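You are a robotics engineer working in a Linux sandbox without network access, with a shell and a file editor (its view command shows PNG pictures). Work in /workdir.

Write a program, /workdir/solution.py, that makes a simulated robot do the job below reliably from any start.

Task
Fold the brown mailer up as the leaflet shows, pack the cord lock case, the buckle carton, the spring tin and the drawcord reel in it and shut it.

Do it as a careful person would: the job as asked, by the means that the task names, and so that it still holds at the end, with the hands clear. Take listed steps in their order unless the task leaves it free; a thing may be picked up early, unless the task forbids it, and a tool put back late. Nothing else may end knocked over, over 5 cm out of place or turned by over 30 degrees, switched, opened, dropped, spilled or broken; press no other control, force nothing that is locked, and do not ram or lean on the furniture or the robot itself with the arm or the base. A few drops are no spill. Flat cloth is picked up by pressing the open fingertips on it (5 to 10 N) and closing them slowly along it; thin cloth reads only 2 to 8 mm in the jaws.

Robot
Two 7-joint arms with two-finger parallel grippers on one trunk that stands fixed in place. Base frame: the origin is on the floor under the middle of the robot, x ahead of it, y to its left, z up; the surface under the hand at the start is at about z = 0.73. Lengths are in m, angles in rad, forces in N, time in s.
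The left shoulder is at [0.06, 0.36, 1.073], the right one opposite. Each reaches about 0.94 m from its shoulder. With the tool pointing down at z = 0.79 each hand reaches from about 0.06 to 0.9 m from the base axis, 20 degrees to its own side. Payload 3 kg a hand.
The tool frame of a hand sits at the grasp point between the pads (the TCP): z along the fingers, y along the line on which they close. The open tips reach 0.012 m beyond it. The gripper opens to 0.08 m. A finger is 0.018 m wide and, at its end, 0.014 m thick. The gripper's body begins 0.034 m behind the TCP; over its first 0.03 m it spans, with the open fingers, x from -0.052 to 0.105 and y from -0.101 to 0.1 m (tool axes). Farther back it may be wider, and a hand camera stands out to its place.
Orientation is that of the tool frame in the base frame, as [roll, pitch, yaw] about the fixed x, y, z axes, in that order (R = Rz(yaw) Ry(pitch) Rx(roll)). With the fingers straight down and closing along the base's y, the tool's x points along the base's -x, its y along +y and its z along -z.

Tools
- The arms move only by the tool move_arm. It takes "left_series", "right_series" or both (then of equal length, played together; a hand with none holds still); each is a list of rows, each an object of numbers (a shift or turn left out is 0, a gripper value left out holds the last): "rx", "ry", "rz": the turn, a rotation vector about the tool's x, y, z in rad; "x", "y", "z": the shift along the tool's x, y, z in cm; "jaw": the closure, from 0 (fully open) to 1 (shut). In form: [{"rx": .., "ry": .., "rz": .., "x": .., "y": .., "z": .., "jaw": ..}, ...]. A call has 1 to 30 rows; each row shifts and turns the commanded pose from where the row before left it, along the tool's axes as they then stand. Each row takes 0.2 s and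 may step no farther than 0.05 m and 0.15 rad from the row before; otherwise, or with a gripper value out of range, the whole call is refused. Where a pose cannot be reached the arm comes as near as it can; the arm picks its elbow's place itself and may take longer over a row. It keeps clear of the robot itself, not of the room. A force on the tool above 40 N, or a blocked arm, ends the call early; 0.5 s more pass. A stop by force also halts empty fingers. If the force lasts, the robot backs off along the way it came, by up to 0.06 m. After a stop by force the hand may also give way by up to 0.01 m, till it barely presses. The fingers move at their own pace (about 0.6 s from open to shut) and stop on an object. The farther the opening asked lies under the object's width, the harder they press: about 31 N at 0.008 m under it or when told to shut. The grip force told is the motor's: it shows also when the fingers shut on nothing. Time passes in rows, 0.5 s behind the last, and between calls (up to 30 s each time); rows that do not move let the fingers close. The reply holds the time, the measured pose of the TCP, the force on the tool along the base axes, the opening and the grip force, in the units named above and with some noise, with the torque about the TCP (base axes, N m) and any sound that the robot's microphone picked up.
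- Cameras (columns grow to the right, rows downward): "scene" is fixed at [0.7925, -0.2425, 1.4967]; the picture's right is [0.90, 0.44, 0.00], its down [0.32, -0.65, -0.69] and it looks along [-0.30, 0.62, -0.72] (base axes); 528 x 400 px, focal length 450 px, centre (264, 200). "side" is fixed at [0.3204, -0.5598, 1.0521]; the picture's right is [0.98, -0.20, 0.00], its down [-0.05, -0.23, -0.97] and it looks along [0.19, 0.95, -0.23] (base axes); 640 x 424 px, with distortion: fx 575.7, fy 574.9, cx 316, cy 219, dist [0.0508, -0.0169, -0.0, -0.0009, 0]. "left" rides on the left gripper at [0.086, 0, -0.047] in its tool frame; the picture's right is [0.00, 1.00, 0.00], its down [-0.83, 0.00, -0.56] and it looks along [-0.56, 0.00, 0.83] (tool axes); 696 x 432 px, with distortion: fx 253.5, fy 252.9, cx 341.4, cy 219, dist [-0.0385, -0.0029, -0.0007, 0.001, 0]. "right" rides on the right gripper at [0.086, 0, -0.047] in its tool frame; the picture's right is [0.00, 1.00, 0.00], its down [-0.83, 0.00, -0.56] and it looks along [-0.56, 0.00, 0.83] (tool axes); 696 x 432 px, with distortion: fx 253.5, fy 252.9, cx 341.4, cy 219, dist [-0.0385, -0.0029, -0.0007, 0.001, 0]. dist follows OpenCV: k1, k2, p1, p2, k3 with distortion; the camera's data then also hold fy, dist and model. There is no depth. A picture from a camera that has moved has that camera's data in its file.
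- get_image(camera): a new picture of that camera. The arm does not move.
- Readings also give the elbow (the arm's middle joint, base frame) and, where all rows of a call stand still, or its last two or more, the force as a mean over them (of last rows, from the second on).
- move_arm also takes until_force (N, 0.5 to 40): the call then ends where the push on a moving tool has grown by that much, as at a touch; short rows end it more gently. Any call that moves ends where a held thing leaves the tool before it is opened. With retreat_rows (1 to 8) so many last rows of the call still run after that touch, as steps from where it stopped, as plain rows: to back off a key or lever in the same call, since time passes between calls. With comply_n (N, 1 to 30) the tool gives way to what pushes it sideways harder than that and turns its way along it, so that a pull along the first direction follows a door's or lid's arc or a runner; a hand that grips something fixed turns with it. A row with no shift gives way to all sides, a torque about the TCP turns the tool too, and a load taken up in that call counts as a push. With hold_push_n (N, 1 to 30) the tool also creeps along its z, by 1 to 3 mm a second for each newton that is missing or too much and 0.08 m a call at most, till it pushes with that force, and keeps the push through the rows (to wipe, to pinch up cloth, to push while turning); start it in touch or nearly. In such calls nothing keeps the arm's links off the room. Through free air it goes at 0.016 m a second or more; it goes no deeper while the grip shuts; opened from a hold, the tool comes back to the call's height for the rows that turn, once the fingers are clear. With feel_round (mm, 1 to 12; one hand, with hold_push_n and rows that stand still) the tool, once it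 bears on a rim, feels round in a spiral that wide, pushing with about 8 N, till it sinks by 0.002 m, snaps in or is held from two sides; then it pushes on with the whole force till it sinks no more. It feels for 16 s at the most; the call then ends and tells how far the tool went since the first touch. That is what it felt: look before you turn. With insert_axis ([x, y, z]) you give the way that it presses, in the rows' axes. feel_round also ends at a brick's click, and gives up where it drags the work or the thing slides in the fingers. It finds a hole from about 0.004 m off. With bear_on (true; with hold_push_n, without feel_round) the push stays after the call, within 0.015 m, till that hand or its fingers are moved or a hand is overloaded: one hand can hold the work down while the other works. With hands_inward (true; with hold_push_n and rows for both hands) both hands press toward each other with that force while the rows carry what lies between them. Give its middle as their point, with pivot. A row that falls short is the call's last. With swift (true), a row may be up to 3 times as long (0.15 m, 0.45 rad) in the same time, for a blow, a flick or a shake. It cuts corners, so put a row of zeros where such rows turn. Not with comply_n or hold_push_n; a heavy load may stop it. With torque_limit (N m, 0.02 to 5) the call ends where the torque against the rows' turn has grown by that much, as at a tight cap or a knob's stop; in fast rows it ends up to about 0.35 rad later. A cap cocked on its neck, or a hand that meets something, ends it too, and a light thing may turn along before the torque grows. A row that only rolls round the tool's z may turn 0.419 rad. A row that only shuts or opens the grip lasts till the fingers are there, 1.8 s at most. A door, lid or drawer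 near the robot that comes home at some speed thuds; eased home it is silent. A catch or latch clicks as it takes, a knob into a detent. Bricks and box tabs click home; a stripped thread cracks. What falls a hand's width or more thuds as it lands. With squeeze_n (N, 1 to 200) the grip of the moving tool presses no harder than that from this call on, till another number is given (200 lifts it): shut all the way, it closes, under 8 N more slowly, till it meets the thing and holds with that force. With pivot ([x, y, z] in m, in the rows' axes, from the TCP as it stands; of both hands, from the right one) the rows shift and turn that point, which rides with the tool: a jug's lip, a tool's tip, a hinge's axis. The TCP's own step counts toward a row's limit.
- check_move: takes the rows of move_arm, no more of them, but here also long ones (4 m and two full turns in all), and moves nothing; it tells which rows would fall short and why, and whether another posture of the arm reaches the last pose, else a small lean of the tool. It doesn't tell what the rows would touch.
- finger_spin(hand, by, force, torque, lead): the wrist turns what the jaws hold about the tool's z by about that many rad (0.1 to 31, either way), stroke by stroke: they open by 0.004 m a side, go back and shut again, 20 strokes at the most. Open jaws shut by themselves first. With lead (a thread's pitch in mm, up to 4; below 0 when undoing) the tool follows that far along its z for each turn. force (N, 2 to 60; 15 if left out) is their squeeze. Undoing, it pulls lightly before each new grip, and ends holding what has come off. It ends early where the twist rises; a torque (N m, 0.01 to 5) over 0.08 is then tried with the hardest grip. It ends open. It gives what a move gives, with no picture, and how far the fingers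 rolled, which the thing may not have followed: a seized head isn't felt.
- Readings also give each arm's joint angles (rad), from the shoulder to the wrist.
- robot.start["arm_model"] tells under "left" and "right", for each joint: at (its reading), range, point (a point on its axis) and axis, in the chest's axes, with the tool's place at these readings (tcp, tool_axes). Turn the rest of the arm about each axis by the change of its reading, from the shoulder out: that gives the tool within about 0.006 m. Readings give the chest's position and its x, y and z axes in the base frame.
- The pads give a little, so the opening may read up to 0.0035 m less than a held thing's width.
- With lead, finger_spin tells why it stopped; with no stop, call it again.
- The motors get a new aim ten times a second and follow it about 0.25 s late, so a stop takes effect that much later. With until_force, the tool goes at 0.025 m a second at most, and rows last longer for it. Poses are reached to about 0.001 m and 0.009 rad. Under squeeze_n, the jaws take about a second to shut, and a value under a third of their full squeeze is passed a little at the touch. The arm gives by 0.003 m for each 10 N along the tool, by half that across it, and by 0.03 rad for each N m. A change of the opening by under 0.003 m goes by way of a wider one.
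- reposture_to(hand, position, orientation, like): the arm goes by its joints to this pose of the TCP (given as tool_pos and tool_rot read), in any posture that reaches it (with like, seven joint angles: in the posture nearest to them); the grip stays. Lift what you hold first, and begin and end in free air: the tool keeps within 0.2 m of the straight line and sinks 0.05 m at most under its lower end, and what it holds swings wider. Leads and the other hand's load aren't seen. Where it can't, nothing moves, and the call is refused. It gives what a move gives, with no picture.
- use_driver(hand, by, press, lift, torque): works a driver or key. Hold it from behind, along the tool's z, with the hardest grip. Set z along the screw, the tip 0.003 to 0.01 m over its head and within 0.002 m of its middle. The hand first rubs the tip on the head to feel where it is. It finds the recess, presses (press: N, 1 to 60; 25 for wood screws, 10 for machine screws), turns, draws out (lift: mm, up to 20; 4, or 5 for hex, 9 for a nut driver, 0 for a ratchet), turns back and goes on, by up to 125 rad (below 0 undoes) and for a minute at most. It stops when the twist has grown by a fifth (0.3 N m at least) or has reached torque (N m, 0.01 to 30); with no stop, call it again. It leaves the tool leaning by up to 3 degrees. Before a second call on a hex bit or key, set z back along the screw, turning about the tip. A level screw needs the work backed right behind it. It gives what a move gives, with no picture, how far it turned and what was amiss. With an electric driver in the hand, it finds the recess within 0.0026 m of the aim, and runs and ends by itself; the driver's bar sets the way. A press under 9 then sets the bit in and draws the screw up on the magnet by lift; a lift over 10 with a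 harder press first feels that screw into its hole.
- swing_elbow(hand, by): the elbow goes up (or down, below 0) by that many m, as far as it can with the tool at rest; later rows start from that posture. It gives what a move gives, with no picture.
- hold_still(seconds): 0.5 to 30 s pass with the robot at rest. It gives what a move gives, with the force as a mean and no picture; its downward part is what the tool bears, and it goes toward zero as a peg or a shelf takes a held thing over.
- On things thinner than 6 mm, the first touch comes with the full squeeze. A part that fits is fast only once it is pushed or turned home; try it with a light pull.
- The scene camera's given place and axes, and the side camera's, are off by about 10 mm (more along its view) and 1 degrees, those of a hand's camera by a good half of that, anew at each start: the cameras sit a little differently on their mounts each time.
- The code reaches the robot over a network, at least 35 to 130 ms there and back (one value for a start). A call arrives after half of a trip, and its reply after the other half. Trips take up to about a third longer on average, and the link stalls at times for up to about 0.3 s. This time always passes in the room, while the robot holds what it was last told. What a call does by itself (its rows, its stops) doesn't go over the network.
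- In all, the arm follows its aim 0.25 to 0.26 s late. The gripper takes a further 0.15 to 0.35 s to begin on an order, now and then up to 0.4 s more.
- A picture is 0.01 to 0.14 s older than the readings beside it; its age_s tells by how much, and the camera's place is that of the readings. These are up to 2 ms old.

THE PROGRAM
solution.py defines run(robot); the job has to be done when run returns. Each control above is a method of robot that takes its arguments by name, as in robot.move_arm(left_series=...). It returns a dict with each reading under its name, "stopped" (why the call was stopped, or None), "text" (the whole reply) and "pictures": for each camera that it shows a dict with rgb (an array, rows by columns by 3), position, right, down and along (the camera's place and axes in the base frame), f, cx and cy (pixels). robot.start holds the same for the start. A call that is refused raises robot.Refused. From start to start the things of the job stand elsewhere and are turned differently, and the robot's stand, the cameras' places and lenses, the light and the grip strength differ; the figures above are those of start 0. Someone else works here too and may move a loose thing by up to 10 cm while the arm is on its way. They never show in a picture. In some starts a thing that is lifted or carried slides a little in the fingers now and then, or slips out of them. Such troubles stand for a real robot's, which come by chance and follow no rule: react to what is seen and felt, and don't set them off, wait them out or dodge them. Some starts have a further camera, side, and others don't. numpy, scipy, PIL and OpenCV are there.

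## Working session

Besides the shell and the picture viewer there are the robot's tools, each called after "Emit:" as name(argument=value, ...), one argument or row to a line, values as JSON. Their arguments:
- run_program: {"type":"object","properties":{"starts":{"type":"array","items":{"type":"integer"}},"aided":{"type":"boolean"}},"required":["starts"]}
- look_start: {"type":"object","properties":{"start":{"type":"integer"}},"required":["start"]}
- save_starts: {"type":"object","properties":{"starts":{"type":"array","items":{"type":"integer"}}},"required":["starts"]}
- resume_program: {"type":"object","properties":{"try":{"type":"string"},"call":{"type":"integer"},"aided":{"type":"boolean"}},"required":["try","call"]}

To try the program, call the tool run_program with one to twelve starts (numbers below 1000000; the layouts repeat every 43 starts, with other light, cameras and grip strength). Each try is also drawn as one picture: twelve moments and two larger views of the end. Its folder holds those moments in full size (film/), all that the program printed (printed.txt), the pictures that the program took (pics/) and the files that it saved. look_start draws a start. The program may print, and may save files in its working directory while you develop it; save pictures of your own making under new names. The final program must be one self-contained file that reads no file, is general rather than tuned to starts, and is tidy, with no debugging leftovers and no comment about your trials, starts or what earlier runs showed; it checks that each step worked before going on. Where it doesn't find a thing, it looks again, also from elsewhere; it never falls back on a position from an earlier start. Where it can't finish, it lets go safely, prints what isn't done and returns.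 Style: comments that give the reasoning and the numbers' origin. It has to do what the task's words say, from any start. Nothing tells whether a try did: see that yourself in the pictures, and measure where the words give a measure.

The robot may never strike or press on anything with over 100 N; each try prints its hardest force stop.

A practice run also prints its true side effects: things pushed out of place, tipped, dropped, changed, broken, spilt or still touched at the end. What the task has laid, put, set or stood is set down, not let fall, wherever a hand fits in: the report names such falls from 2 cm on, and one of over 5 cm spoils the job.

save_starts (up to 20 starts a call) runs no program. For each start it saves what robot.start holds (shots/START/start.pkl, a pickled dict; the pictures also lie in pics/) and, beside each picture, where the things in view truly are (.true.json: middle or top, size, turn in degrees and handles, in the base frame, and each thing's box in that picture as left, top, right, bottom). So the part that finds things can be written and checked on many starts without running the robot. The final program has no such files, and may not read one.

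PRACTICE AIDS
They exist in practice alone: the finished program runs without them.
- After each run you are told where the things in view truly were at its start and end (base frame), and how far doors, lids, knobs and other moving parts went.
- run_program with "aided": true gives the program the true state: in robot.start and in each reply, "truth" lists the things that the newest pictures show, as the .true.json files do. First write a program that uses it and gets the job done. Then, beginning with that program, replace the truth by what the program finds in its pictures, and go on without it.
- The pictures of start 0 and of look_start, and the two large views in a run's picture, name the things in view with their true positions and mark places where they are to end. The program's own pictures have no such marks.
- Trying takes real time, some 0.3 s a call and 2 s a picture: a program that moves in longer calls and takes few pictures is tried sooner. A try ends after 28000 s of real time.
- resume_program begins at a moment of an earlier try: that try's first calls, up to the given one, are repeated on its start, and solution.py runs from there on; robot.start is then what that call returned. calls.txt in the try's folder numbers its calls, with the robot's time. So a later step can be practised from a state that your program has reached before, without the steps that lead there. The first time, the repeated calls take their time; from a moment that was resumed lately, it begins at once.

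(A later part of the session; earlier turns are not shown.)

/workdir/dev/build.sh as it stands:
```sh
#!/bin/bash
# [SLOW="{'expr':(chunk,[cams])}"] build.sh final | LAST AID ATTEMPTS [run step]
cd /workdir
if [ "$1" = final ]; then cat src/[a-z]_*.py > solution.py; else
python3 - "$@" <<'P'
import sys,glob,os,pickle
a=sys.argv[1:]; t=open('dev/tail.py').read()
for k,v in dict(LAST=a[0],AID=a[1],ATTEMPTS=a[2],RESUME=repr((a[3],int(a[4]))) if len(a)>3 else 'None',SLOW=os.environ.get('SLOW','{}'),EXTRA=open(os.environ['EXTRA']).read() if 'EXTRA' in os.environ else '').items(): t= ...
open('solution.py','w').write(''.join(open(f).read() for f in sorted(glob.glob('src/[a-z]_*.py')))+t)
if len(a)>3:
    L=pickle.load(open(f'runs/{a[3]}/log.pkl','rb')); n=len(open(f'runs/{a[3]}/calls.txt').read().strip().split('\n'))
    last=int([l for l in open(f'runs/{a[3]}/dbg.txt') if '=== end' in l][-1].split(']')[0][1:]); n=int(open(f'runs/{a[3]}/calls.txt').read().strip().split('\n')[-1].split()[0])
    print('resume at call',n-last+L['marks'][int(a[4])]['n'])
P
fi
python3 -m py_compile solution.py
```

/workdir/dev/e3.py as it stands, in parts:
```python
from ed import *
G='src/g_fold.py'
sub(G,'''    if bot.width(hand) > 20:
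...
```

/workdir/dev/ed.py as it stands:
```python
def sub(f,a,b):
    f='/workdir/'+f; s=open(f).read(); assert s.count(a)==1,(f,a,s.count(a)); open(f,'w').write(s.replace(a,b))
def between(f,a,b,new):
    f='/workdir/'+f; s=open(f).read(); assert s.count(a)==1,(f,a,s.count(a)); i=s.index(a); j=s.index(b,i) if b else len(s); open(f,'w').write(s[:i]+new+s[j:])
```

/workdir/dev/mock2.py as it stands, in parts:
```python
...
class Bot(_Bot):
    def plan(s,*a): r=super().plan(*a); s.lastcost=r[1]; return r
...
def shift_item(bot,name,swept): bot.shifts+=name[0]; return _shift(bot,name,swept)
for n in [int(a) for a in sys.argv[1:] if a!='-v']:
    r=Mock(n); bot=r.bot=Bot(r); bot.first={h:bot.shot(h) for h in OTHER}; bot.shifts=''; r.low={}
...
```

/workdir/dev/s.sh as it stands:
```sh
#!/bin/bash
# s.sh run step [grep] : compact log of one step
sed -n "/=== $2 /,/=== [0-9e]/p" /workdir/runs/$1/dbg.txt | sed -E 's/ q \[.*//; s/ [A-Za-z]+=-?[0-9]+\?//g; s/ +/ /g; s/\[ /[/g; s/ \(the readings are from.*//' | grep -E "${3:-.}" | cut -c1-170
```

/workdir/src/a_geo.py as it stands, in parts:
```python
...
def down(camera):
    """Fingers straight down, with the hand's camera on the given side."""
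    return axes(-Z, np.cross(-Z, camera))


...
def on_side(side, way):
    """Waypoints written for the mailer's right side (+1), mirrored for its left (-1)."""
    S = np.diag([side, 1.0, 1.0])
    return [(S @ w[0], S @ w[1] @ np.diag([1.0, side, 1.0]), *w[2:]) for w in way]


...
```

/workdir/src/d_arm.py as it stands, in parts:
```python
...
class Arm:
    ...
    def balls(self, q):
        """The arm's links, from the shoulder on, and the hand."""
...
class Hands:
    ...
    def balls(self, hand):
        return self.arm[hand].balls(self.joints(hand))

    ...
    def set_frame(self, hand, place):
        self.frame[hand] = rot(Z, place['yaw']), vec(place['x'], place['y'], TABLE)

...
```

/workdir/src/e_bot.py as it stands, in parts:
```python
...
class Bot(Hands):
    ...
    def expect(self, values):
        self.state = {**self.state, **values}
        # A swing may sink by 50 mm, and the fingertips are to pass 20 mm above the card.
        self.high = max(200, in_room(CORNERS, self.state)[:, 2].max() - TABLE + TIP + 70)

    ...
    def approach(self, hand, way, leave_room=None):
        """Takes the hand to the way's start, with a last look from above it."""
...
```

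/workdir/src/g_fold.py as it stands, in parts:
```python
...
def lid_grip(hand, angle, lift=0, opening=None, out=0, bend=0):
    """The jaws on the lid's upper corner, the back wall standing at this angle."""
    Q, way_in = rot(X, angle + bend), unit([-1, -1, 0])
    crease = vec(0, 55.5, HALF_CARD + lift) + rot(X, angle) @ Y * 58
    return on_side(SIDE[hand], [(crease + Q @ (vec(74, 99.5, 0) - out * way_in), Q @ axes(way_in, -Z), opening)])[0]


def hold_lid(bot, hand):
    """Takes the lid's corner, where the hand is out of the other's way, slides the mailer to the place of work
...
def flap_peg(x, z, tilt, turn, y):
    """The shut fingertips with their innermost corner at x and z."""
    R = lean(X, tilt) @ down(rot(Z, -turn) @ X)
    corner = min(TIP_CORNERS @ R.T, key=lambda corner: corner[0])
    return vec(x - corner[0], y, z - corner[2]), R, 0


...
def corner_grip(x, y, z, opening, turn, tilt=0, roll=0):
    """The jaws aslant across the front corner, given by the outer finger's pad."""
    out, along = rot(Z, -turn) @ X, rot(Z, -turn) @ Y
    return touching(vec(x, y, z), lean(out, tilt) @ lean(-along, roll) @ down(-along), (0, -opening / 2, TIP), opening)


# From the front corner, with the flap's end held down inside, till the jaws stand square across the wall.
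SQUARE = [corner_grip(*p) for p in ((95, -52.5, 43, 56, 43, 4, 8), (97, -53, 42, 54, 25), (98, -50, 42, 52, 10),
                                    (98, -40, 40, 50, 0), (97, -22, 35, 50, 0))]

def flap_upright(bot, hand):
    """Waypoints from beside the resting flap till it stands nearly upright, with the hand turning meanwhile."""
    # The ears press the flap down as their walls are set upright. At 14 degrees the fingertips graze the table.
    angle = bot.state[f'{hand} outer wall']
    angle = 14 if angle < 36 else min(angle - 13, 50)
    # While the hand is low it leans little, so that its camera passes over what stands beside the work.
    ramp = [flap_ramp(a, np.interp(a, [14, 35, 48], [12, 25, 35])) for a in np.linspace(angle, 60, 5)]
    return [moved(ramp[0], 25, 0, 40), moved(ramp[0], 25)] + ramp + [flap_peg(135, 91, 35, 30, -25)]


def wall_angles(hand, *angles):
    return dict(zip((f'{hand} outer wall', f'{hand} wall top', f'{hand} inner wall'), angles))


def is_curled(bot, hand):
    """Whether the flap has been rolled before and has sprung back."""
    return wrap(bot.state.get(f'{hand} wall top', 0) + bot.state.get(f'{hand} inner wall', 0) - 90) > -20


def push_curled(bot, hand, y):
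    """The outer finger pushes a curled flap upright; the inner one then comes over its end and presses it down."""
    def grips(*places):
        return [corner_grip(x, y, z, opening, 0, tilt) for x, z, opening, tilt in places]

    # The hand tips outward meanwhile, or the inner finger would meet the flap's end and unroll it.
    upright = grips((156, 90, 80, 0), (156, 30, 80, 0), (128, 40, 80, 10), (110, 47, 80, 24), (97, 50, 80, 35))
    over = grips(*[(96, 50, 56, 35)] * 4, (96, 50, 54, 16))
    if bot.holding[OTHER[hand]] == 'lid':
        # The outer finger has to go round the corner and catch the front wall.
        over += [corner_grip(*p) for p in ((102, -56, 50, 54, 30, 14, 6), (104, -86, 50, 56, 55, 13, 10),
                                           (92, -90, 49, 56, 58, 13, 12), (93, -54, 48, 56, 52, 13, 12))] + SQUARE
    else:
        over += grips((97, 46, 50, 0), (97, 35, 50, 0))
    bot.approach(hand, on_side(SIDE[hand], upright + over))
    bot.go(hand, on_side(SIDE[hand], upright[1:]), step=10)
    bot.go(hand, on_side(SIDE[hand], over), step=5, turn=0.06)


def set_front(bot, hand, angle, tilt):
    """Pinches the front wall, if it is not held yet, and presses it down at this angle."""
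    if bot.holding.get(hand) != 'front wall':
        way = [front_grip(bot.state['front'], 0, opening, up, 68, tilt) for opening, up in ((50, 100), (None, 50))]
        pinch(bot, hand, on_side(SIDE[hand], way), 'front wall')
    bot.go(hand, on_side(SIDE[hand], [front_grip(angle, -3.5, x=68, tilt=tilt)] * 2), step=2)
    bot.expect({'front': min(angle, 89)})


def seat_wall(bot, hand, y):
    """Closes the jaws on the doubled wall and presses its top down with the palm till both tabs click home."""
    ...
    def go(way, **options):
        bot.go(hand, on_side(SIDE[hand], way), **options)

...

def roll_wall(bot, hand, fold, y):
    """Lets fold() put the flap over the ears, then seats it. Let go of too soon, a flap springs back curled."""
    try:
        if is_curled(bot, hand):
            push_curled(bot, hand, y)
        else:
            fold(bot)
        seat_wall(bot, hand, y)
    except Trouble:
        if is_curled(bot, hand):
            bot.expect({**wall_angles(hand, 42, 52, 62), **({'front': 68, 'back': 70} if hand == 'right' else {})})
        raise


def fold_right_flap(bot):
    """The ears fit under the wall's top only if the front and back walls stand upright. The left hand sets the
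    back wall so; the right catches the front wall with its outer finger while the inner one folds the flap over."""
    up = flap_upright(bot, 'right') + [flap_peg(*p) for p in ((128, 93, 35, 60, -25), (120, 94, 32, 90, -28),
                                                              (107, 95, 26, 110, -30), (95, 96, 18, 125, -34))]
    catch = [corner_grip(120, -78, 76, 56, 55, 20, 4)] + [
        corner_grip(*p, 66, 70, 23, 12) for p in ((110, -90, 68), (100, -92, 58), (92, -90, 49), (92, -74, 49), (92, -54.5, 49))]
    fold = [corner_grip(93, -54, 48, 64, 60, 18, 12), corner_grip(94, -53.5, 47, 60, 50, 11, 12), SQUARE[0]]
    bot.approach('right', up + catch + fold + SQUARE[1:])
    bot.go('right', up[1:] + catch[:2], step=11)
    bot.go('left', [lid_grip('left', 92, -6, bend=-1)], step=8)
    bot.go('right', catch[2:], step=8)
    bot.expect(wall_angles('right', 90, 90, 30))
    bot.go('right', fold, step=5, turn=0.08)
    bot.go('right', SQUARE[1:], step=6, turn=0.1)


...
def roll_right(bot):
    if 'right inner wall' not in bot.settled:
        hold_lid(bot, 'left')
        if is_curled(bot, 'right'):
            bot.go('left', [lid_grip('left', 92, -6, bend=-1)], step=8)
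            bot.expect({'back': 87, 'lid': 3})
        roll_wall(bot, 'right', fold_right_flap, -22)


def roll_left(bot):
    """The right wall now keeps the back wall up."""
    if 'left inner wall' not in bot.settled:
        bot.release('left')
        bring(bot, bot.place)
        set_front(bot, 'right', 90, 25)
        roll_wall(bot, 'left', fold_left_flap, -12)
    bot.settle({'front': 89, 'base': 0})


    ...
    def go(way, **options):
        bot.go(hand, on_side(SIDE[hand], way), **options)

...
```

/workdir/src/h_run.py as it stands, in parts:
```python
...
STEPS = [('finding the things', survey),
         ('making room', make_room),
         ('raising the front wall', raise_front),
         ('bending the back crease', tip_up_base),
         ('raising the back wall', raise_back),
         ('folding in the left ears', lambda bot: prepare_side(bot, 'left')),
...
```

```bash
cd /workdir; R=$(ls -d runs/067* | head -1 | xargs basename); dev/s.sh $R 7 | grep -v "pic" | cut -c1-170 | sed -n '/push_curled/,$p' | head -40; sed -n '/=== 2 /,/=== 3/p' runs/066_start57/dbg.txt | sed -E 's/ [A-Za-z]+=-?[0-9]+\?//g; s/ +/ /g' | cut -c1-220 | head -40
```

```text
[32] push_curled:1800 r [71 -22 83] e [0.6 0.1 0.5] F [1.4 -0.7 0.2] w 80.3 | F=65 rO=85 rfe=87 rbe=89 rP=56 L=4 rI=26 M(-1,-1,2) y0 t0
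[33] push_curled:1801 r [80 -22 76] e [0.3 0.1 0.2] F [1.4 0.4 0.8] w 56.0 | F=65 rO=86 rfe=88 rbe=89 rP=52 L=4 rI=26 M(-1,-1,2) y-1 t0
[34] push_curled:1801 r [80 -22 76] e [0.3 0.1 0.2] F [1.5 0.3 -0.6] w 56.0 | F=65 rO=86 rfe=88 rbe=89 rP=52 L=4 rI=26 M(-1,-1,2) y-1 t0
[35] push_curled:1801 r [80 -22 76] e [0.3 0.1 0.2] F [2. -0.5 0.9] w 56.0 | F=65 rO=86 rfe=88 rbe=89 rP=52 L=4 rI=26 M(-1,-1,2) y-1 t0
[36] push_curled:1801 r [80 -22 76] e [0.3 -0. 0.2] F [1.2 -0.5 -0.1] w 56.0 | F=65 rO=86 rfe=88 rbe=89 rP=52 L=4 rI=26 M(-1,-1,2) y-1 t0
[37] push_curled:1801 r [73 -22 69] e [0.1 -0.3 -0.2] F [1. 1. -0.6] w 54.5 | F=65 rO=86 rfe=90 rbe=89 rP=60 L=4 rI=33 M(-2,-1,2) y-1 t0
[38] push_curled:1801 r [81 -45 68] e [-0.1 0.7 0.7] F [-1.4 0.1 2. ] w 54.7 | F=65 rO=84 rfe=86 rbe=89 rP=59 L=4 rI=39 M(-2,-2,1) y-1 t0
[39] push_curled:1801 r [88 -67 68] e [-0.6 0.7 1.4] F [-2.7 0.8 3.6] w 56.2 | F=65 rO=83 rfe=86 rbe=89 rP=57 L=4 rI=44 M(-2,-2,1) y-1 t0
[40] push_curled:1801 r [77 -70 67] e [1. 0.3 0.7] F [0.2 2.2 3.1] w 55.8 | F=66 rO=88 rfe=97 rbe=89 rP=55 lbe=81 L=4 rI=45 M(-2,-2,1) y-1 t0
[41] push_curled:1801 r [76 -36 66] e [1.7 -2.5 1.2] F [3.5 -7.6 6. ] w 57.0 | F=67 rO=89 rfe=99 rbe=89 rP=55 L=3 rI=45 M(-2,13,1) y3 t0
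[42] push_curled:1801 r [74 -35 57] e [2. -1.5 4. ] F [4.9 -8. 10.1] w 56.9 | F=67 rO=91 rfe=97 rbe=92 rP=35 L=3 rI=83 M(-2,13,1) y3 t0
[43] push_curled:1801 r [73 -42 54] e [-0.3 0.4 1.2] F [-1.8 0.3 1.9] w 54.6 | F=69 rO=87 rfe=88 rbe=89 rP=47 rI=75 M(-1,10,1) y1 t0
[44] push_curled:1801 r [72 -45 54] e [-0. -0.4 0.6] F [-0.2 -0.9 2. ] w 51.7 | F=69 rO=87 rfe=88 rbe=89 rP=47 rI=74 M(-1,10,1) y1 t0
[45] push_curled:1801 r [73 -40 52] e [-0.7 -0.1 0.1] F [2.2 -2.9 1.5] w 56.9 | F=70 rO=87 rfe=88 rbe=89 rP=42 rI=76 M(2,9,2) y2 t0
[46] STOP stopped in row 4 (right hand): the held thing left the tool; the commanded pose is now the measured one
[47] after_stop:740 l [-74 52 153] e [-0.1 1.5 6.1] F [0.2 1.9 16.4] w 3.0 | F=70 rO=88 rfe=88 rbe=89 rP=43 rI=84 M(2,5,1) y2 t0
[48] after_stop:741 r [72 -22 47] e [0.9 -0.8 0.6] F [-1.4 -0.7 0.6] w 49.9 | F=70 rO=88 rfe=89 rbe=89 rP=43 rI=85 M(-1,6,1) y1 t0
[48] push_curled:1801 r [72 -22 47] e [0.9 -0.8 0.6] F [-1.4 -0.7 0.6] w 49.9 | F=70 rO=88 rfe=89 rbe=89 rP=43 rI=85 M(-1,6,1) y1 t0
[49] seat_wall:1822 r [87 -22 34] e [-6.2 0.8 8. ] F [-11.7 0.1 14.4] w 32.1 | F=70 rO=90 rfe=89 rbe=90 rP=32 rI=111 M(1,6,1) y1 t0
[50] seat_wall:1823 r [88 -22 32] e [-7.1 0.8 9.8] F [-11.7 -2.7 19.1] w 32.0 | F=70 rO=90 rfe=89 rbe=90 rP=32 rI=111 M(1,6,1) y1 t0
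[51] seat_wall:1826 r [88 -22 32] e [-7. 0.7 10. ] F [-12.4 -2.6 19.9] w 32.6 | F=71 rO=89 rfe=89 rbe=90 rP=34 rI=110 M(1,6,1) y1 t0
rolling in the right wall: the right inner wall is jammed
[52] release:992 l [-116 51 210] e [-0.3 0.2 -0.1] F [-0.9 -0.3 0.5] w 50.2 | F=71 B=82 rO=89 rfe=89 rbe=89 rP=34 rI=109 M(8,7,1) y2 t0
[53] let_go:1001 l [-116 51 291] e [-0.3 -0.4 0.4] F [-0.7 0.1 0. ] w 50.2 | F=72 B=82 rO=89 rfe=89 rbe=89 rP=35 rI=109 M(8,7,1) y2 t0
[54] release:992 r [88 -22 107] e [0.3 -0.2 -0.7] F [-0.2 -0.2 -0.2] w 49.6 | F=72 B=77 rO=56 rfe=76 rbe=79 rP=46 rI=62 M(-0,11,1) y-1 t0
[55] let_go:1001 r [88 -22 291] e [-0.1 0.3 -0. ] F [0.1 -0.1 -0.7] w 49.6 | rfe=72 rP=46 lbe=73 rI=62 M(-0,11,1) y-1 t0
Not done: rolling in the right wall
[55] === end t=464 real 161 rfe=72 rP=46 lbe=73 rI=62 M(3,10,1) y-0 t0
[25] === 2 raising the front wall t=51 real 89
[26] swing l cost 3.4 [-0.4 0.2 1. 2.3 -0.3 0.7 -2.6] 
[27] LOOK l 0.96 err(-0.7,-0.0) -0.4 
[28] approach:976 l [-35 40 50] e [ 1.5 -2.6 -0.1] F [0.1 0.5 0.6] w 76.1 | M(1,0,1) y0 t0 q [-0.08 0.92 0.71 1.73 -0.35 1.35 -2.61]
[29] raise_front:1424 l [-35 40 23] e [ 0.1 -0.6 -0.6] F [ 0.1 -1.8 3.3] w 76.1 | M(1,0,2) y0 t0 q [-0.06 0.97 0.68 1.71 -0.38 1.31 -2.61]
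[30] raise_front:1425 l [-35 40 14] e [1.2 0.8 4.3] F [-1.1 -4.6 13.2] w 76.1 | M(1,2,2) y0 t0 q [-0.06 0.97 0.68 1.73 -0.39 1.27 -2.6 ]
[31] press:760 l [-35 40 10] e [1.2 0.8 8.5] F [-1.3 -7.8 24.1] w 76.1 | M(1,2,1) y0 t0 q [-0.06 0.97 0.68 1.73 -0.39 1.27 -2.6 ]
[32] press:760 l [-35 40 8] e [1.2 0.8 9.6] F [-2.2 -8.3 28.3] w 76.1 | M(1,2,1) y0 t0 q [-0.06 0.97 0.68 1.73 -0.39 1.27 -2.6 ]
[33] raise_front:1428 l [-35 39 8] e [1.2 2.3 9.7] F [-0.3 -5.2 25.6] w 76.1 | M(1,2,1) y0 t0 q [-0.06 0.97 0.68 1.73 -0.39 1.27 -2.6 ]
[35] swing r cost 6.2 [ 0.5 0.2 0.5 2.2 -0.2 0.7 -1.8] 
[36] LOOK r 0.98 err(-1.5,-1.8) -0.1 
[37] approach:976 r [ -35 -135 33] e [ 1.4 -1.5 -4.3] F [ 0.8 0.1 -0.1] w 0.0 | M(1,2,1) y0 t0 q [ 0.7 0.6 0.31 2.2 -0.54 0.41 -1.55]
[38] lift_edge:1381 r [ -35 -132 17] e [ 0.5 -0.4 -2.1] F [0.7 0.2 0.4] w 0.0 | M(1,2,1) y0 t0 q [ 0.71 0.64 0.29 2.17 -0.56 0.39 -1.55]
[39] lift_edge:1382 r [ -35 -121 13] e [ 0.8 -1.6 0.2] F [ 1.3 -5.6 5.5] w 0.0 | M(1,2,1) y0 t0 q [ 0.69 0.65 0.29 2.16 -0.56 0.39 -1.57]
[40] lift_edge:1386 r [ -35 -119 13] e [ 0.7 -3.3 0.2] F [ 0.7 -8.3 5.1] w 0.0 | M(1,2,1) y0 t0 q [ 0.69 0.65 0.29 2.16 -0.56 0.39 -1.57]
[42] lift_edge:1389 r [ -35 -114 18] e [-0.3 -5.7 -1.2] F [ 1. -9.8 -1.9] w 0.0 | F=9 M(2,4,3) y0 t1 q [ 1.13 0.62 -0.07 2.15 -0.96 0.47 -0.84]
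[43] lift_edge:1391 r [-35 -92 54] e [-0.8 -2.9 -1.7] F [ 0.8 -4.8 -1.2] w 0.0 | F=56 M(1,5,2) y-1 t0 q [ 1.07 0.53 -0.04 2.17 -0.93 0.5 -1. ]
[44] lift_edge:1392 r [ -35 -136 29] e [ 0.6 -0.4 -1.2] F [ 1.1 -0. 0.2] w 0.0 | F=26 M(1,5,1) y-1 t0 q [ 1.14 0.58 -0.04 2.17 -0.97 0.5 -0.88]
[45] raise_front:1433 r [-35 -58 47] e [-0.6 -2.1 0.9] F [ 0.7 -4.4 1.6] w 0.0 | F=98 M(1,5,1) y-1 t0 q [ 1.01 0.56 -0.05 2.14 -0.96 0.47 -1.04]
[47] raise_front:1435 r [ -35 -143 50] e [-0.8 -2.3 -1.3] F [ 0.2 1. -0.2] w 0.0 | F=54 M(2,5,1) y-1 t0 q [ 1.14 0.53 -0.01 2.19 -0.93 0.54 -0.91]
[48] raise_front:1436 r [ -35 -143 200] e [-2.3 -0.5 -0.5] F [ 0.3 -0.7 0. ] w 0.0 | F=54 M(2,5,1) y-1 t0 q [ 0.78 0.19 0.3 2.24 -0.09 0.73 -1.74]
[49] LOOK r 0.99 err(-2.6,-2.2) 0.5 F54(+0)
[50] NOTE ['the left forearm leant on something, up to 28 N']
[50] STOP stopped (left hand): the arm was blocked (hand on something outside); the commanded pose is now the measured one
[50] swing FAILED right 1.9827518402819175 [[ 0.8 -0. 0.2 2.2 -0.1 0.9 -1.3]]
raising the front wall: stopped (left hand): the arm was blocked (hand on something outside); the commanded pose is now the measured one
[51] NOTE ['the left forearm leant on something, up to 6 N']
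[51] STOP stopped in row 1 (left hand): the arm was blocked (arm near the other arm); the commanded pose is now the measured one
[51] release:992 l [-34 45 18] e [0. 0. 0.] F [-0.9 0.1 -0.5] w 80.0 | F=54 M(-1,6,2) y-1 t0 q [-0.06 0.97 0.68 1.72 -0.4 1.26 -2.6 ]
[52] swing r cost 1.3 [ 1.1 -1.1 -0.5 2.2 -0.5 2. 0.6] 
[53] swing:857 l [-30 7 200] e [-0.1 -1.7 0.5] F [-0.3 0. 0.1] w 80.0 | F=54 M(-8,-39,2) y-16 t0 q [-0.39 0.25 0.99 2.29 -0.31 0.74 -2.59]
[54] swing l cost 0.4 [ 0.4 -0.3 -0.1 2.5 -0. 1. -1.3] 
[55] swing r cost 0.5 [ 0.5 -0.2 -0.1 2.4 -0. 1. -1.1] 
[57] LOOK lr 1.00 err(-1.4,0.2) 0.2 F54(+0)
[57] === 3 bending the back crease t=119 real 208
```

```bash
cd /workdir/dev; cat > e4.py <<'E'
from ed import *
G='src/g_fold.py'
between(G,"# From the front corner, with the flap's end held","def flap_upright(bot, hand):",'''# While the outer finger keeps the front wall upright, the inner one presses the flap down inside; the jaws
# then swivel till they stand square across the wall.
PRESS_FLAP = [corner_grip(*p) for p in ((93, -54, 48, 64, 60, 18, 12), (94, -53.5, 47, 60, 50, 11, 12), (95, -52.5, 43, 56, 43, 4, 8))]
SWIVEL = [corner_grip(*p) for p in ((97, -53, 42, 54, 25), (98, -50, 42, 52, 10), (98, -40, 40, 50, 0), (97, -22, 35, 50, 0))]


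''')
sub(G,'''    fold = [corner_grip(93, -54, 48, 64, 60, 18, 12), corner_grip(94, -53.5, 47, 60, 50, 11, 12), SQUARE[0]]
    bot.approach('right', up + catch + fold + SQUARE[1:])
''','''    bot.approach('right', up + catch + PRESS_FLAP + SWIVEL)
''')
sub(G,"bot.go('right', SQUARE[1:], step=6, turn=0.1)","bot.go('right', SWIVEL, step=6, turn=0.1)")
sub(G,"bot.go('right', fold, step=5, turn=0.08)","bot.go('right', PRESS_FLAP, step=5, turn=0.08)")
between(G,"def push_curled(bot, hand, y):","def set_front(",'''def refold_right_flap(bot):
    """A curled flap that is pressed on the front ear locks the front wall aslant. So the rear finger's side holds
    the outer wall up while the front finger sets the front wall upright; only then it climbs onto the flap."""
    up = [corner_grip(x, -92, z, 45, turn, tilt) for x, z, turn, tilt in
          ((165, 90, 90, 10), (165, 25, 90, 10), (137, 32, 90, 12), (114, 36, 97, 17), (93, 38, 105, 22))]
    catch = [corner_grip(*p) for p in ((92.5, -56, 38, 45, 105, 22), (92, -55, 46, 46, 98, 24), (92, -54.5, 48, 52, 80, 21, 6))]
    bot.go('left', [lid_grip('left', 92, -6, bend=-1)], step=8)
    bot.expect({'back': 87, 'lid': 3})
    bot.approach('right', up + catch + PRESS_FLAP + SWIVEL)
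    bot.go('right', up[1:], step=10)
    bot.go('right', catch + PRESS_FLAP + SWIVEL, step=5, turn=0.08)


def refold_left_flap(bot):
    """The outer finger pushes a curled flap upright; the inner one then comes over its end and presses it down."""
    def grips(*places):
        return on_side(-1, [corner_grip(x, -12, z, opening, 0, tilt) for x, z, opening, tilt in places])

    # The hand tips outward meanwhile, or the inner finger would meet the flap's end and unroll it.
    up = grips((156, 90, 80, 0), (156, 30, 80, 0), (128, 40, 80, 10), (110, 47, 80, 24), (97, 50, 80, 35))
    over = grips(*[(96, 50, 56, 35)] * 4, (96, 49, 54, 18), (97, 46, 50, 0), (97, 35, 50, 0))
    bot.approach('left', up + over)
    bot.go('left', up[1:], step=10)
    bot.go('left', over, step=5, turn=0.06)


''')
between(G,"def roll_wall(bot, hand, fold, y):","def fold_right_flap(",'''def roll_wall(bot, hand, fold, refold, y):
    """Puts the flap over the ears and seats it. Let go of too soon, a flap springs back curled and is refolded."""
    try:
        (refold if is_curled(bot, hand) else fold)(bot)
        seat_wall(bot, hand, y)
    except Trouble:
        if is_curled(bot, hand):
            bot.expect({**wall_angles(hand, 48, 52, 45), **({'front': 68, 'back': 74} if hand == 'right' else {})})
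        raise


''')
sub(G,'''        if is_curled(bot, 'right'):
            bot.go('left', [lid_grip('left', 92, -6, bend=-1)], step=8)
            bot.expect({'back': 87, 'lid': 3})
        roll_wall(bot, 'right', fold_right_flap, -22)''','''        roll_wall(bot, 'right', fold_right_flap, refold_right_flap, -22)''')
sub(G,"roll_wall(bot, 'left', fold_left_flap, -12)","roll_wall(bot, 'left', fold_left_flap, refold_left_flap, -12)")
E
python3 e4.py; (LAST=7 CURL=1 python3 mock2.py 1 3 5 19 > m1.txt 2>&1 &  LAST=7 CURL=1 python3 mock2.py 2 10 13 42 > m2.txt 2>&1; wait); cat m1.txt m2.txt; cd ..; SLOW="{'fn==\"refold_right_flap\" and n>3':(1,[])}" EXTRA=dev/x_inj2.py dev/build.sh 7 0 2 066_start56 7; grep -A14 "lift_lid" runs/066_start55/dbg.txt | sed -E 's/ q \[.*//; s/ +/ /g; s/ [lr](O|P|I|fe|be)=[0-9?]+//g' | cut -c1-150 | head -8
```

```text
1 X420/490 Y84 sim 365 cpu 23 [c]   6:RING(-2, 10, 'fold_back_ear') 7:c105s0.00
3 X420/490 Y188 sim 368 cpu 29 [cb]   3:c14 5:c15s0.00j0.7 6:RING(-1, 10, 'fold_back_ear') !!7 the right arm cannot reach
5 X379/490 Y134 sim 341 cpu 23 [sd]   1:c11 2:g11 3:c16 5:c14j0.6 6:RING(-2, 10, 'fold_back_ear') !!7 the right arm cannot reach
19 X420/490 Y132 sim 329 cpu 23 [cb]   3:c11 5:c11j0.6 6:RING(-3, 10, 'fold_back_ear') !!7 the right arm cannot reach
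2 X420/505 Y36 sim 386 cpu 28 [sd]   0:c16 3:c13 6:RING(-3, 10, 'fold_back_ear') 7:c53
10 X389/490 Y32 sim 353 cpu 21 []   3:c14 5:c19 6:RING(4, 10, 'raise_flap') 7:c54
13 X420/490 Y24 sim 356 cpu 26 []   3:c14 6:RING(-3, 10, 'fold_back_ear') 7:c49
42 X413/490 Y32 sim 383 cpu 29 [sd]   0:c16 3:c14 6:RING(4, 10, 'raise_flap') 7:c55
resume at call 168
[386] lift_lid:2008 r [127 27 185] e [-0.1 -1.4 1.2] F [0.4 0.1 0.1] w 0.1 | rW=95 L=17 T=38? B=91 lW=95 F=89 M(1,1,1) y0 t0
[387] lift_lid:2009 r [127 27 208] e [ 0.2 -0.1 0.9] F [-1. 0.8 -0.3] w 0.1 | rW=95 L=17 T=38? B=91 lW=95 F=89 M(1,1,1) y0 t0
[388] LOOK r 1.00 err(-1.2,0.0) -0.2 L17(+0) rP88(-5) rI92(+6) T33(-5)
[389] swing:857 r [127 26 277] e [0.1 0. 0.7] F [-0.3 -0.4 0.3] w 0.1 | rW=95? L=17 T=38 B=91 lW=95 F=89 M(1,-0,1) y0 t0
[390] swing r cost 0.3 [ 0.7 0.2 -0.2 2.1 0.8 0.8 1.6] 
[391] LOOK r 1.00 err(-0.9,0.2) -0.4 rP88(-5) rI92(+6) T33(-4)
[392] approach:976 r [137 83 160] e [ 1.6 1.6 -1.3] F [ 0.3 0.1 -0.6] w 0.1 | rW=95 L=17 T=38? B=91 lW=95 F=89 M(1,-0,1) y0 t0
[393] tip_lid:2020 r [ 77 83 160] e [0.9 0.1 0.9] F [-1. 0.1 0.5] w 0.1 | rW=95 L=17 T=38 B=91 lW=95 F=89? M(1,-0,1) y0 t0
```

Emit:
resume_program(
  try="066_start56",
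  call=168,
  aided=true,
)

```text
start 56: the program ran to its end; ended at 473 s after 58 calls; force stops 0; side effects: none; picture: runs/068_start56/film.png
truly, at the start (base frame, m): brown mailer middle [0.483, 0.067, 0.731], turned -59.0 degrees; cord lock case middle [0.648, 0.37, 0.741], turned 87.0 degrees; brown mailer inside top [0.486, 0.069, 0.733], turned -59.0 degrees; buckle carton middle [0.767, 0.368, 0.74], turned -1.0 degrees; spring tin middle [0.507, 0.355, 0.74], turned -108.0 degrees; drawcord reel middle [0.461, 0.42, 0.74], turned -178.0 degrees; brown mailer front wall middle [0.41, 0.023, 0.731], turned to 0.0 degrees (shut 90.0, open 0.0); brown mailer back wall middle [0.555, 0.11, 0.731], turned to -0.0 degrees (shut 90.0, open 0.0); brown mailer right outer wall middle [0.545, -0.039, 0.731], turned to -0.0 degrees (shut 90.0, open 0.0); brown mailer right front ear middle [0.47, -0.074, 0.731], turned to -0.0 degrees (shut 90.0, open 0.0); brown mailer left inner wall middle [0.387, 0.227, 0.731], turned to 0.0 degrees (shut 90.0, open 0.0); brown mailer right back ear middle [0.613, 0.011, 0.731], turned to 0.0 degrees (shut 90.0, open 0.0); brown mailer right wall top middle [0.562, -0.066, 0.731], turned to 0.0 degrees (shut 90.0, open 0.0); brown mailer left outer wall middle [0.42, 0.172, 0.731], turned to -0.0 degrees (shut 90.0, open 0.0); brown mailer left front ear middle [0.353, 0.122, 0.731], turned to -0.0 degrees (shut 90.0, open 0.0); brown mailer left back ear middle [0.495, 0.207, 0.731], turned to 0.0 degrees (shut 90.0, open 0.0)
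truly, at the end (base frame, m): brown mailer middle [0.506, 0.027, 0.731], turned -78.0 degrees; cord lock case middle [0.648, 0.37, 0.741], turned 87.0 degrees; brown mailer inside top [0.51, 0.028, 0.733], turned -78.0 degrees; buckle carton middle [0.767, 0.368, 0.74], turned -1.0 degrees; spring tin middle [0.507, 0.355, 0.74], turned -108.0 degrees; drawcord reel middle [0.461, 0.42, 0.74], turned -178.0 degrees; brown mailer tuck flap middle [0.603, 0.049, 0.918], turned to 0.4 degrees (shut 90.0, open 0.0); brown mailer right lid wing middle [0.609, -0.056, 0.841], turned to -0.7 degrees (shut 90.0, open 0.0); brown mailer right inner wall middle [0.531, -0.087, 0.8], turned to 29.3 degrees (shut 90.0, open 0.0); brown mailer lid middle [0.586, 0.045, 0.84], turned to 1.3 degrees (shut 90.0, open 0.0); brown mailer right front ear middle [0.479, -0.08, 0.767], turned to 67.7 degrees (shut 90.0, open 0.0); brown mailer right wall top middle [0.535, -0.105, 0.774], turned to 56.3 degrees (shut 90.0, open 0.0); brown mailer right back ear middle [0.566, -0.06, 0.764], turned to 71.1 degrees (shut 90.0, open 0.0); brown mailer front wall middle [0.438, 0.012, 0.756], turned to 59.4 degrees (shut 90.0, open 0.0); brown mailer right outer wall middle [0.531, -0.085, 0.751], turned to 42.8 degrees (shut 90.0, open 0.0); brown mailer left front ear middle [0.436, 0.113, 0.767], turned to 67.5 degrees (shut 90.0, open 0.0)
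truly, parts that move: brown mailer front wall turns from 90 (shut) to 0 (open) degrees: 0 at the start, 0 to 86.2 on the way, 59.4 at the end; brown mailer back wall turns from 90 (shut) to 0 (open) degrees: -0 at the start, -0 to 87.3 on the way, 75.7 at the end; brown mailer right outer wall turns from 90 (shut) to 0 (open) degrees: -0 at the start, -0 to 92.8 on the way, 42.8 at the end; brown mailer right front ear turns from 90 (shut) to 0 (open) degrees: -0 at the start, -0 to 98.5 on the way, 67.7 at the end; brown mailer left inner wall turns from 90 (shut) to 0 (open) degrees: 0 at the start, 0 to 1.1 on the way, 1.1 at the end; brown mailer right back ear turns from 90 (shut) to 0 (open) degrees: 0 at the start, 0 to 102.6 on the way, 71.1 at the end; brown mailer right wall top turns from 90 (shut) to 0 (open) degrees: 0 at the start, 0 to 98 on the way, 56.3 at the end; brown mailer left outer wall turns from 90 (shut) to 0 (open) degrees: -0 at the start, -0 to 34.6 on the way, 34 at the end
[58] === end t=473 real 176 F=59 B=76? rO=43 rfe=68 rbe=71 r
```

```bash
cd /workdir; R=$(ls -d runs/068* | head -1 | xargs basename); dev/s.sh $R 7 | grep -v "pic" | cut -c1-170 | sed -n '/refold_right/,$p' | head -44
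```

```text
[28] refold_right_flap:1792 l [-74 52 153] e [-0.5 2.7 5.7] F [1.1 2.3 14.7] w 2.6 | B=87 lO=34 lfe=68 lbe=80 L=5 M(3,-0,2) y0 t0
[29] swing r cost 39.2 [-0.6 -0.7 1.1 2.5 0.6 1.1 1.6] 
[30] LOOK r 0.97 err(2.1,0.2) -0.2 lbe73(-7) lfe73(+5) rP21(-36) rI57(+31)
[31] approach:976 r [165 -72 106] e [1. 0.9 0.5] F [0.3 0.2 -0.2] w 44.8 | B=87 rO=44 rfe=68 rP=56 lbe=80 L=4 rI=26 M(-2,-0,2) y0 t0
[32] refold_right_flap:1795 r [165 -72 41] e [0.4 -0.1 0.3] F [-0.4 0.5 0.1] w 44.8 | B=87 rO=44 rfe=68 rbe=83 rP=56 lbe=81 L=4 rI=26 M(-2,-0,2) y0 t0
[33] refold_right_flap:1795 r [137 -73 49] e [0.2 -0.4 0.6] F [0.5 0.5 -0.4] w 45.0 | F=69 rO=51 rfe=70 rbe=84 rP=56 lbe=81 L=4 rI=26 M(-2,-1,1) y0 t0
[34] refold_right_flap:1795 r [116 -74 54] e [0.9 0.1 -0.1] F [0.7 0.4 -0.7] w 45.1 | F=66 rO=71 rfe=80 rbe=87 rP=56 lbe=81 L=4 rI=26 M(-3,-1,2) y0 t0
[35] refold_right_flap:1795 r [97 -76 58] e [0.5 0.1 0.5] F [0.8 0.1 -0.7] w 44.9 | F=65 rO=86 rfe=88 rbe=89 rP=55 lbe=81 L=4 rI=26 M(-3,-2,2) y-1 t0
[36] refold_right_flap:1796 r [97 -40 58] e [1.3 -1.4 1.1] F [2.4 -3.1 1.9] w 45.4 | F=86 rO=88 rfe=89 rbe=89 rP=50 L=4 rI=25 M(-2,2,2) y1 t0
[37] refold_right_flap:1796 r [94 -39 67] e [1.3 -0.4 0.5] F [0.8 -0.4 0.7] w 60.4 | F=81 rO=76 rfe=86 rbe=88 rP=57 L=5 rI=25 M(-2,1,2) y1 t0
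[38] refold_right_flap:1796 r [87 -35 69] e [0.4 -1.2 0.8] F [0.8 -3. 1.8] w 52.2 | F=85 rO=75 rfe=87 rbe=88 rP=70 L=6 rI=29 M(-2,2,2) y1 t1
[39] refold_right_flap:1796 r [77 -32 69] e [1.1 -0.9 0.9] F [1.1 -1.5 0.4] w 64.5 | F=83 rO=71 rfe=86 rbe=87 rP=73 L=5 rI=31 M(-2,2,2) y1 t0
[40] refold_right_flap:1796 r [75 -34 64] e [0.2 0.2 1.4] F [-0.6 0.3 3.2] w 60.5 | F=84 rO=72 rfe=92 rbe=87 rP=74 L=5 rI=38 M(-2,1,1) y1 t0
[41] refold_right_flap:1796 r [74 -35 57] e [-2.1 -0.2 6.3] F [-4.1 -0.5 12. ] w 56.6 | F=85 rO=76 rfe=96 rbe=88 rP=59 L=4 rI=57 M(-2,2,1) y1 t0
[42] refold_right_flap:1796 r [73 -42 54] e [0.8 -0.8 1. ] F [-0.2 0.1 0.1] w 53.5 | F=71 rO=54 rfe=74 rbe=85 rP=60 L=4 rI=31 M(-2,1,1) y1 t0
[43] refold_right_flap:1796 r [72 -45 54] e [0.2 -1.5 1.3] F [0.7 -2.6 0.6] w 52.1 | F=70 rO=56 rfe=74 rbe=85 rP=62 L=5 rI=31 M(-1,3,2) y2 t0
[44] refold_right_flap:1796 r [73 -40 52] e [1. -1.9 1. ] F [3.5 -5.7 2. ] w 51.0 | F=69 rO=58 rfe=84 rbe=86 rP=70 lbe=74 lW=-4 L=6 rI=31 M(1,9,2) y5 t1
[45] refold_right_flap:1796 r [72 -22 47] e [2.3 -2.2 1. ] F [3. -6.7 2.5] w 51.1 | F=69 rO=56 rfe=90 rbe=87 rP=77 lW=-4 L=7 rI=32 M(0,23,1) y7 t0
[46] seat_wall:1830 r [87 -22 34] e [0.3 -1.1 1.9] F [1.5 -4.7 4.8] w 18.5 | F=62 rO=50 rfe=97 rbe=88 rP=80 lbe=73 L=6 rI=34 M(-2,25,1) y6 t0
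[47] seat_wall:1831 r [88 -22 32] e [1.3 -0.7 3.6] F [3.2 -5.9 9.1] w 15.5 | F=61 rO=49 rfe=96 rbe=88 rP=82 lbe=73 L=6 rI=31 M(-2,26,1) y6 t0
[48] seat_wall:1834 r [88 -22 32] e [2.9 -1. 3.6] F [9.5 -7.6 9.9] w 9.6 | F=60 rO=50 rfe=98 rbe=88 rP=83 lbe=73 L=6 rI=30 M(-2,26,1) y6 t0
[49] STOP stopped in row 4 (right hand): the held thing left the tool; the commanded pose is now the measured one
[50] after_stop:740 r [88 -22 32] e [0. 1.1 4.1] F [3.7 -2.7 13.1] w 5.3 | F=59 rO=46 rfe=90 rbe=85 rP=80 lbe=73 L=3 rI=32 M(-9,25,2) y7 t0
[51] after_stop:741 l [-116 51 210] e [0.4 -0.5 -0.1] F [0.2 -0.4 0. ] w 50.4 | F=60 B=79 rO=46 rfe=90 rbe=75 rP=81 rI=32 M(-5,25,1) y8 t0
[51] release:992 l [-116 51 210] e [0.4 -0.5 -0.1] F [0.2 -0.4 0. ] w 50.4 | F=60 B=79 rO=46 rfe=90 rbe=75 rP=81 rI=32 M(-5,25,1) y8 t0
[52] swing:857 l [-121 51 301] e [-0. 0.6 -0.2] F [0.1 0.2 -0.5] w 50.4 | F=60 B=79 rO=46 rfe=90 rbe=76 rP=81 rI=32 M(-9,25,1) y8 t0
[53] swing l cost 22.6 [-0.4 -0.5 1. 2.4 0.5 1.1 -1.3] 
[54] LOOK l 0.97 err(0.2,-0.4) -0.3 lfe73(+5) lO18(-16) rbe73(-3) rfe73(-17) rO58(+13) rP85(+5) rI95(+63)
[54] swing FAILED left 1641.6044484704541 [[-0.5 -0.6 1.1 2.4 0.6 1.1 -1.3]]
rolling in the right wall: the left arm cannot reach
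[55] release:992 r [88 -22 107] e [-0.2 -0.1 -0.7] F [1.3 0.1 -0.4] w 49.9 | F=59 B=76 rO=43 rfe=68 rbe=71 rP=56 lfe=68 rI=29 M(1,24,1) y8 t0
[56] NOTE ['right hand out of reach, approached as far as the arm can: row 4 (row 4: the arm would meet the other arm; short by 0.03 m and 0.0 rad)']
[56] let_go:1001 r [88 -22 228] e [0. 0. 0.] F [-0.6 -0.2 -0.4] w 49.9 | F=59 B=76 rO=43 rfe=68 rbe=71 rP=56 rI=29 M(1,24,1) y8 t0
[57] give_way:780 l [-129 -165 301] e [-0.8 -0.4 0.9] F [1.3 0.3 0.1] w 50.4 | F=59 B=76 rO=43 rfe=68 rbe=71 rP=56 rI=29 M(10,-3,1) y0 t0
[58] let_go:1001 r [88 -22 294] e [-0.1 -0.2 0.5] F [-1.2 0.1 -0.5] w 49.9 | F=59 rO=43 rfe=68 rbe=71 rP=56 lfe=68 rI=29 M(1,24,1) y8 t0
Not done: rolling in the right wall
[58] === end t=473 real 176 F=59 rO=43 rfe=68 rbe=71 rP=56 lfe=68 rI=29 M(10,-3,1) y0 t0
```

```bash
cd /workdir/dev; python3 - <<'E'
s=open('mock2.py').read()
s=s.replace("for n in [int(a) for a in sys.argv[1:] if a!='-v']:","if os.environ.get('X'): exec(open(os.environ['X']).read())\nfor n in [int(a) for a in sys.argv[1:] if a!='-v']:")
open('mock2.py','w').write(s)
E
cat > x_mock.py <<'E'
def probe(bot):
    hold_lid(bot,'right'); bot.go('right', [lid_grip('right', 92, -6, bend=-1)], step=8)
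    bot.set_frame('left',bot.state); o=[]
    catch = [corner_grip(120, -78, 76, 56, 55, 20, 4)] + [corner_grip(*p, 66, 70, 23, 12) for p in ((110, -90, 68), (100, -92, 58), (92, -90, 49), (92, -74, 49), (92, -54.5, 49))]
    up = flap_upright(bot, 'left') + [flap_peg(*p) for p in ((128, 93, 35, 60, -25), (120, 94, 32, 90, -28),(107, 95, 26, 110, -30), (95, 96, 18, 125, -34))]
    o.append(bot.plan('left',on_side(-1,up+catch+PRESS_FLAP+SWIVEL),bot.balls('right'))[1])
    o.append(bot.plan('left',on_side(-1,catch+PRESS_FLAP+SWIVEL),bot.balls('right'))[1])
    o.append(bot.plan('left',on_side(-1,up+catch+PRESS_FLAP+SWIVEL))[1])
    bot.info=np.round(o)
STEPS[7]=('probe',probe)
E
(LAST=7 X=x_mock.py python3 mock2.py 1 3 5 19 > m1.txt 2>&1 &  LAST=7 X=x_mock.py python3 mock2.py 2 10 13 42 > m2.txt 2>&1; wait); cat m1.txt m2.txt | cut -c1-90; dev=1; cd ..; dev/s.sh 064_start29 7 | sed -n '/fold_right_flap/,$p' | head -12 | cut -c1-170; grep -c . runs/064_start29/dbg.txt; diff <(sed -n '/def seat_wall/,/def roll_wall/p' bak/src_064/g_fold.py) <(sed -n '/def seat_wall/,/def roll_wall/p' src/g_fold.py)
```

```text
1 X420/490 Y84 sim 323 cpu 23 [c] [14.  8. 14.]  6:RING(-2, 10, 'fold_back_ear')
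3 X420/490 Y188 sim 375 cpu 32 [cb] [28. 27. 28.]  3:c14 5:c15s0.00j0.7 6:RING(-1, 10, 'fo
5 X379/490 Y134 sim 349 cpu 26 [sd] [44. 13. 44.]  1:c11 2:g11 3:c16 5:c14j0.6 6:RING(-2, 
19 X420/490 Y132 sim 337 cpu 23 [cb] [10. 13. 10.]  3:c11 5:c11j0.6 6:RING(-3, 10, 'fold_b
2 X420/505 Y36 sim 344 cpu 26 [sd] [747.   8. 747.]  0:c16 3:c13 6:RING(-3, 10, 'fold_back
10 X389/490 Y32 sim 311 cpu 19 [] [743.   8. 743.]  3:c14 5:c19 6:RING(4, 10, 'raise_flap'
13 X420/490 Y24 sim 314 cpu 25 [] [762.   8. 762.]  3:c14 6:RING(-3, 10, 'fold_back_ear')
42 X413/490 Y32 sim 341 cpu 25 [sd] [743.   8. 743.]  0:c16 3:c14 6:RING(4, 10, 'raise_fla
[193] fold_right_flap:1816 r [99 -67 92] e [-0. -0.1 0.2] F [2.5 -0.6 -0.3] w 66.2 | rbe=102 rO=93 rP=10 rI=8 rfe=96 L=4 F=64 lbe=73 M(-2,-3,4) y-1 t2
[194] fold_right_flap:1817 l [-74 52 153] e [-1.5 3.6 4.9] F [-3.2 2.6 16.6] w 2.7 | rbe=104 rO=92 rP=10 rI=9 rfe=95 L=10 F=64 M(-2,-5,2) y-0 t0
[195] fold_right_flap:1818 r [81 -31 73] e [0.1 -1. 1.8] F [3.7 -7.2 4.2] w 66.7 | rbe=90 rO=90 rP=56 rI=10 rfe=90 L=9 F=88 M(-1,-0,2) y1 t0
[196] fold_right_flap:1820 r [74 -35 57] e [-0.2 -0.6 1. ] F [0. -2.2 3.3] w 57.1 | rbe=90 rO=90 rP=88 rI=27 rfe=90 L=8 F=84 M(-1,1,1) y1 t0
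[197] fold_right_flap:1821 r [72 -22 47] e [-0.8 -0.7 0.8] F [-0.4 -1.7 1. ] w 50.7 | rbe=90 rO=90 rP=90 rI=32 B=84 rfe=90 L=7 F=84 M(-0,1,2) y1 t0
[198] STOP stopped in row 8 (right hand): the held thing left the tool; the commanded pose is now the measured one
[199] STOP stopped in row 2 (right hand): the held thing left the tool; the commanded pose is now the measured one
[199] after_stop:736 l [-75 54 158] e [0. 0. 0.] F [0.7 0.4 -0.1] w 2.7 | rbe=89 rO=89 rP=76 rI=94 rfe=89 L=6 F=82 M(-0,-3,2) y1 t0
[199] seat_wall:1752 r [88 -21 36] e [0. 0. 0.] F [0.2 0.2 0.8] w 16.6 | rbe=89 rO=89 rP=76 rI=94 rfe=89 L=6 F=82 M(-0,-0,2) y1 t0
rolling in the right wall: stopped in row 2 (right hand): the held thing left the tool; the commanded pose is now the measured one
[200] release:987 l [-117 53 215] e [-0.8 -0.7 -1.5] F [0.4 0.2 0.7] w 50.1 | rbe=89 rO=89 rP=74 rI=95 B=82 rfe=89 F=82 M(2,-1,2) y-0 t0
[201] let_go:996 l [-117 53 291] e [0.4 0.3 0.1] F [-0.8 0.4 -0.1] w 50.1 | rbe=89 rO=89 rP=74 rI=96 B=82 rfe=89 F=82 M(1,-0,2) y-0 t0
291
12c12
<     # The wall is three cards thick, 9.4 mm. A hard grip would pry its top up.
---
>     # The wall is three cards thick, 9.4 mm, or up to 20 while its tabs stand on the base. A hard grip would pry its top up.
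15c15
<     if bot.width(hand) > 20:
---
>     if bot.width(hand) > 26:
50c50
< def roll_wall(bot, hand, fold, y):
---
> def roll_wall(bot, hand, fold, refold, y):
```

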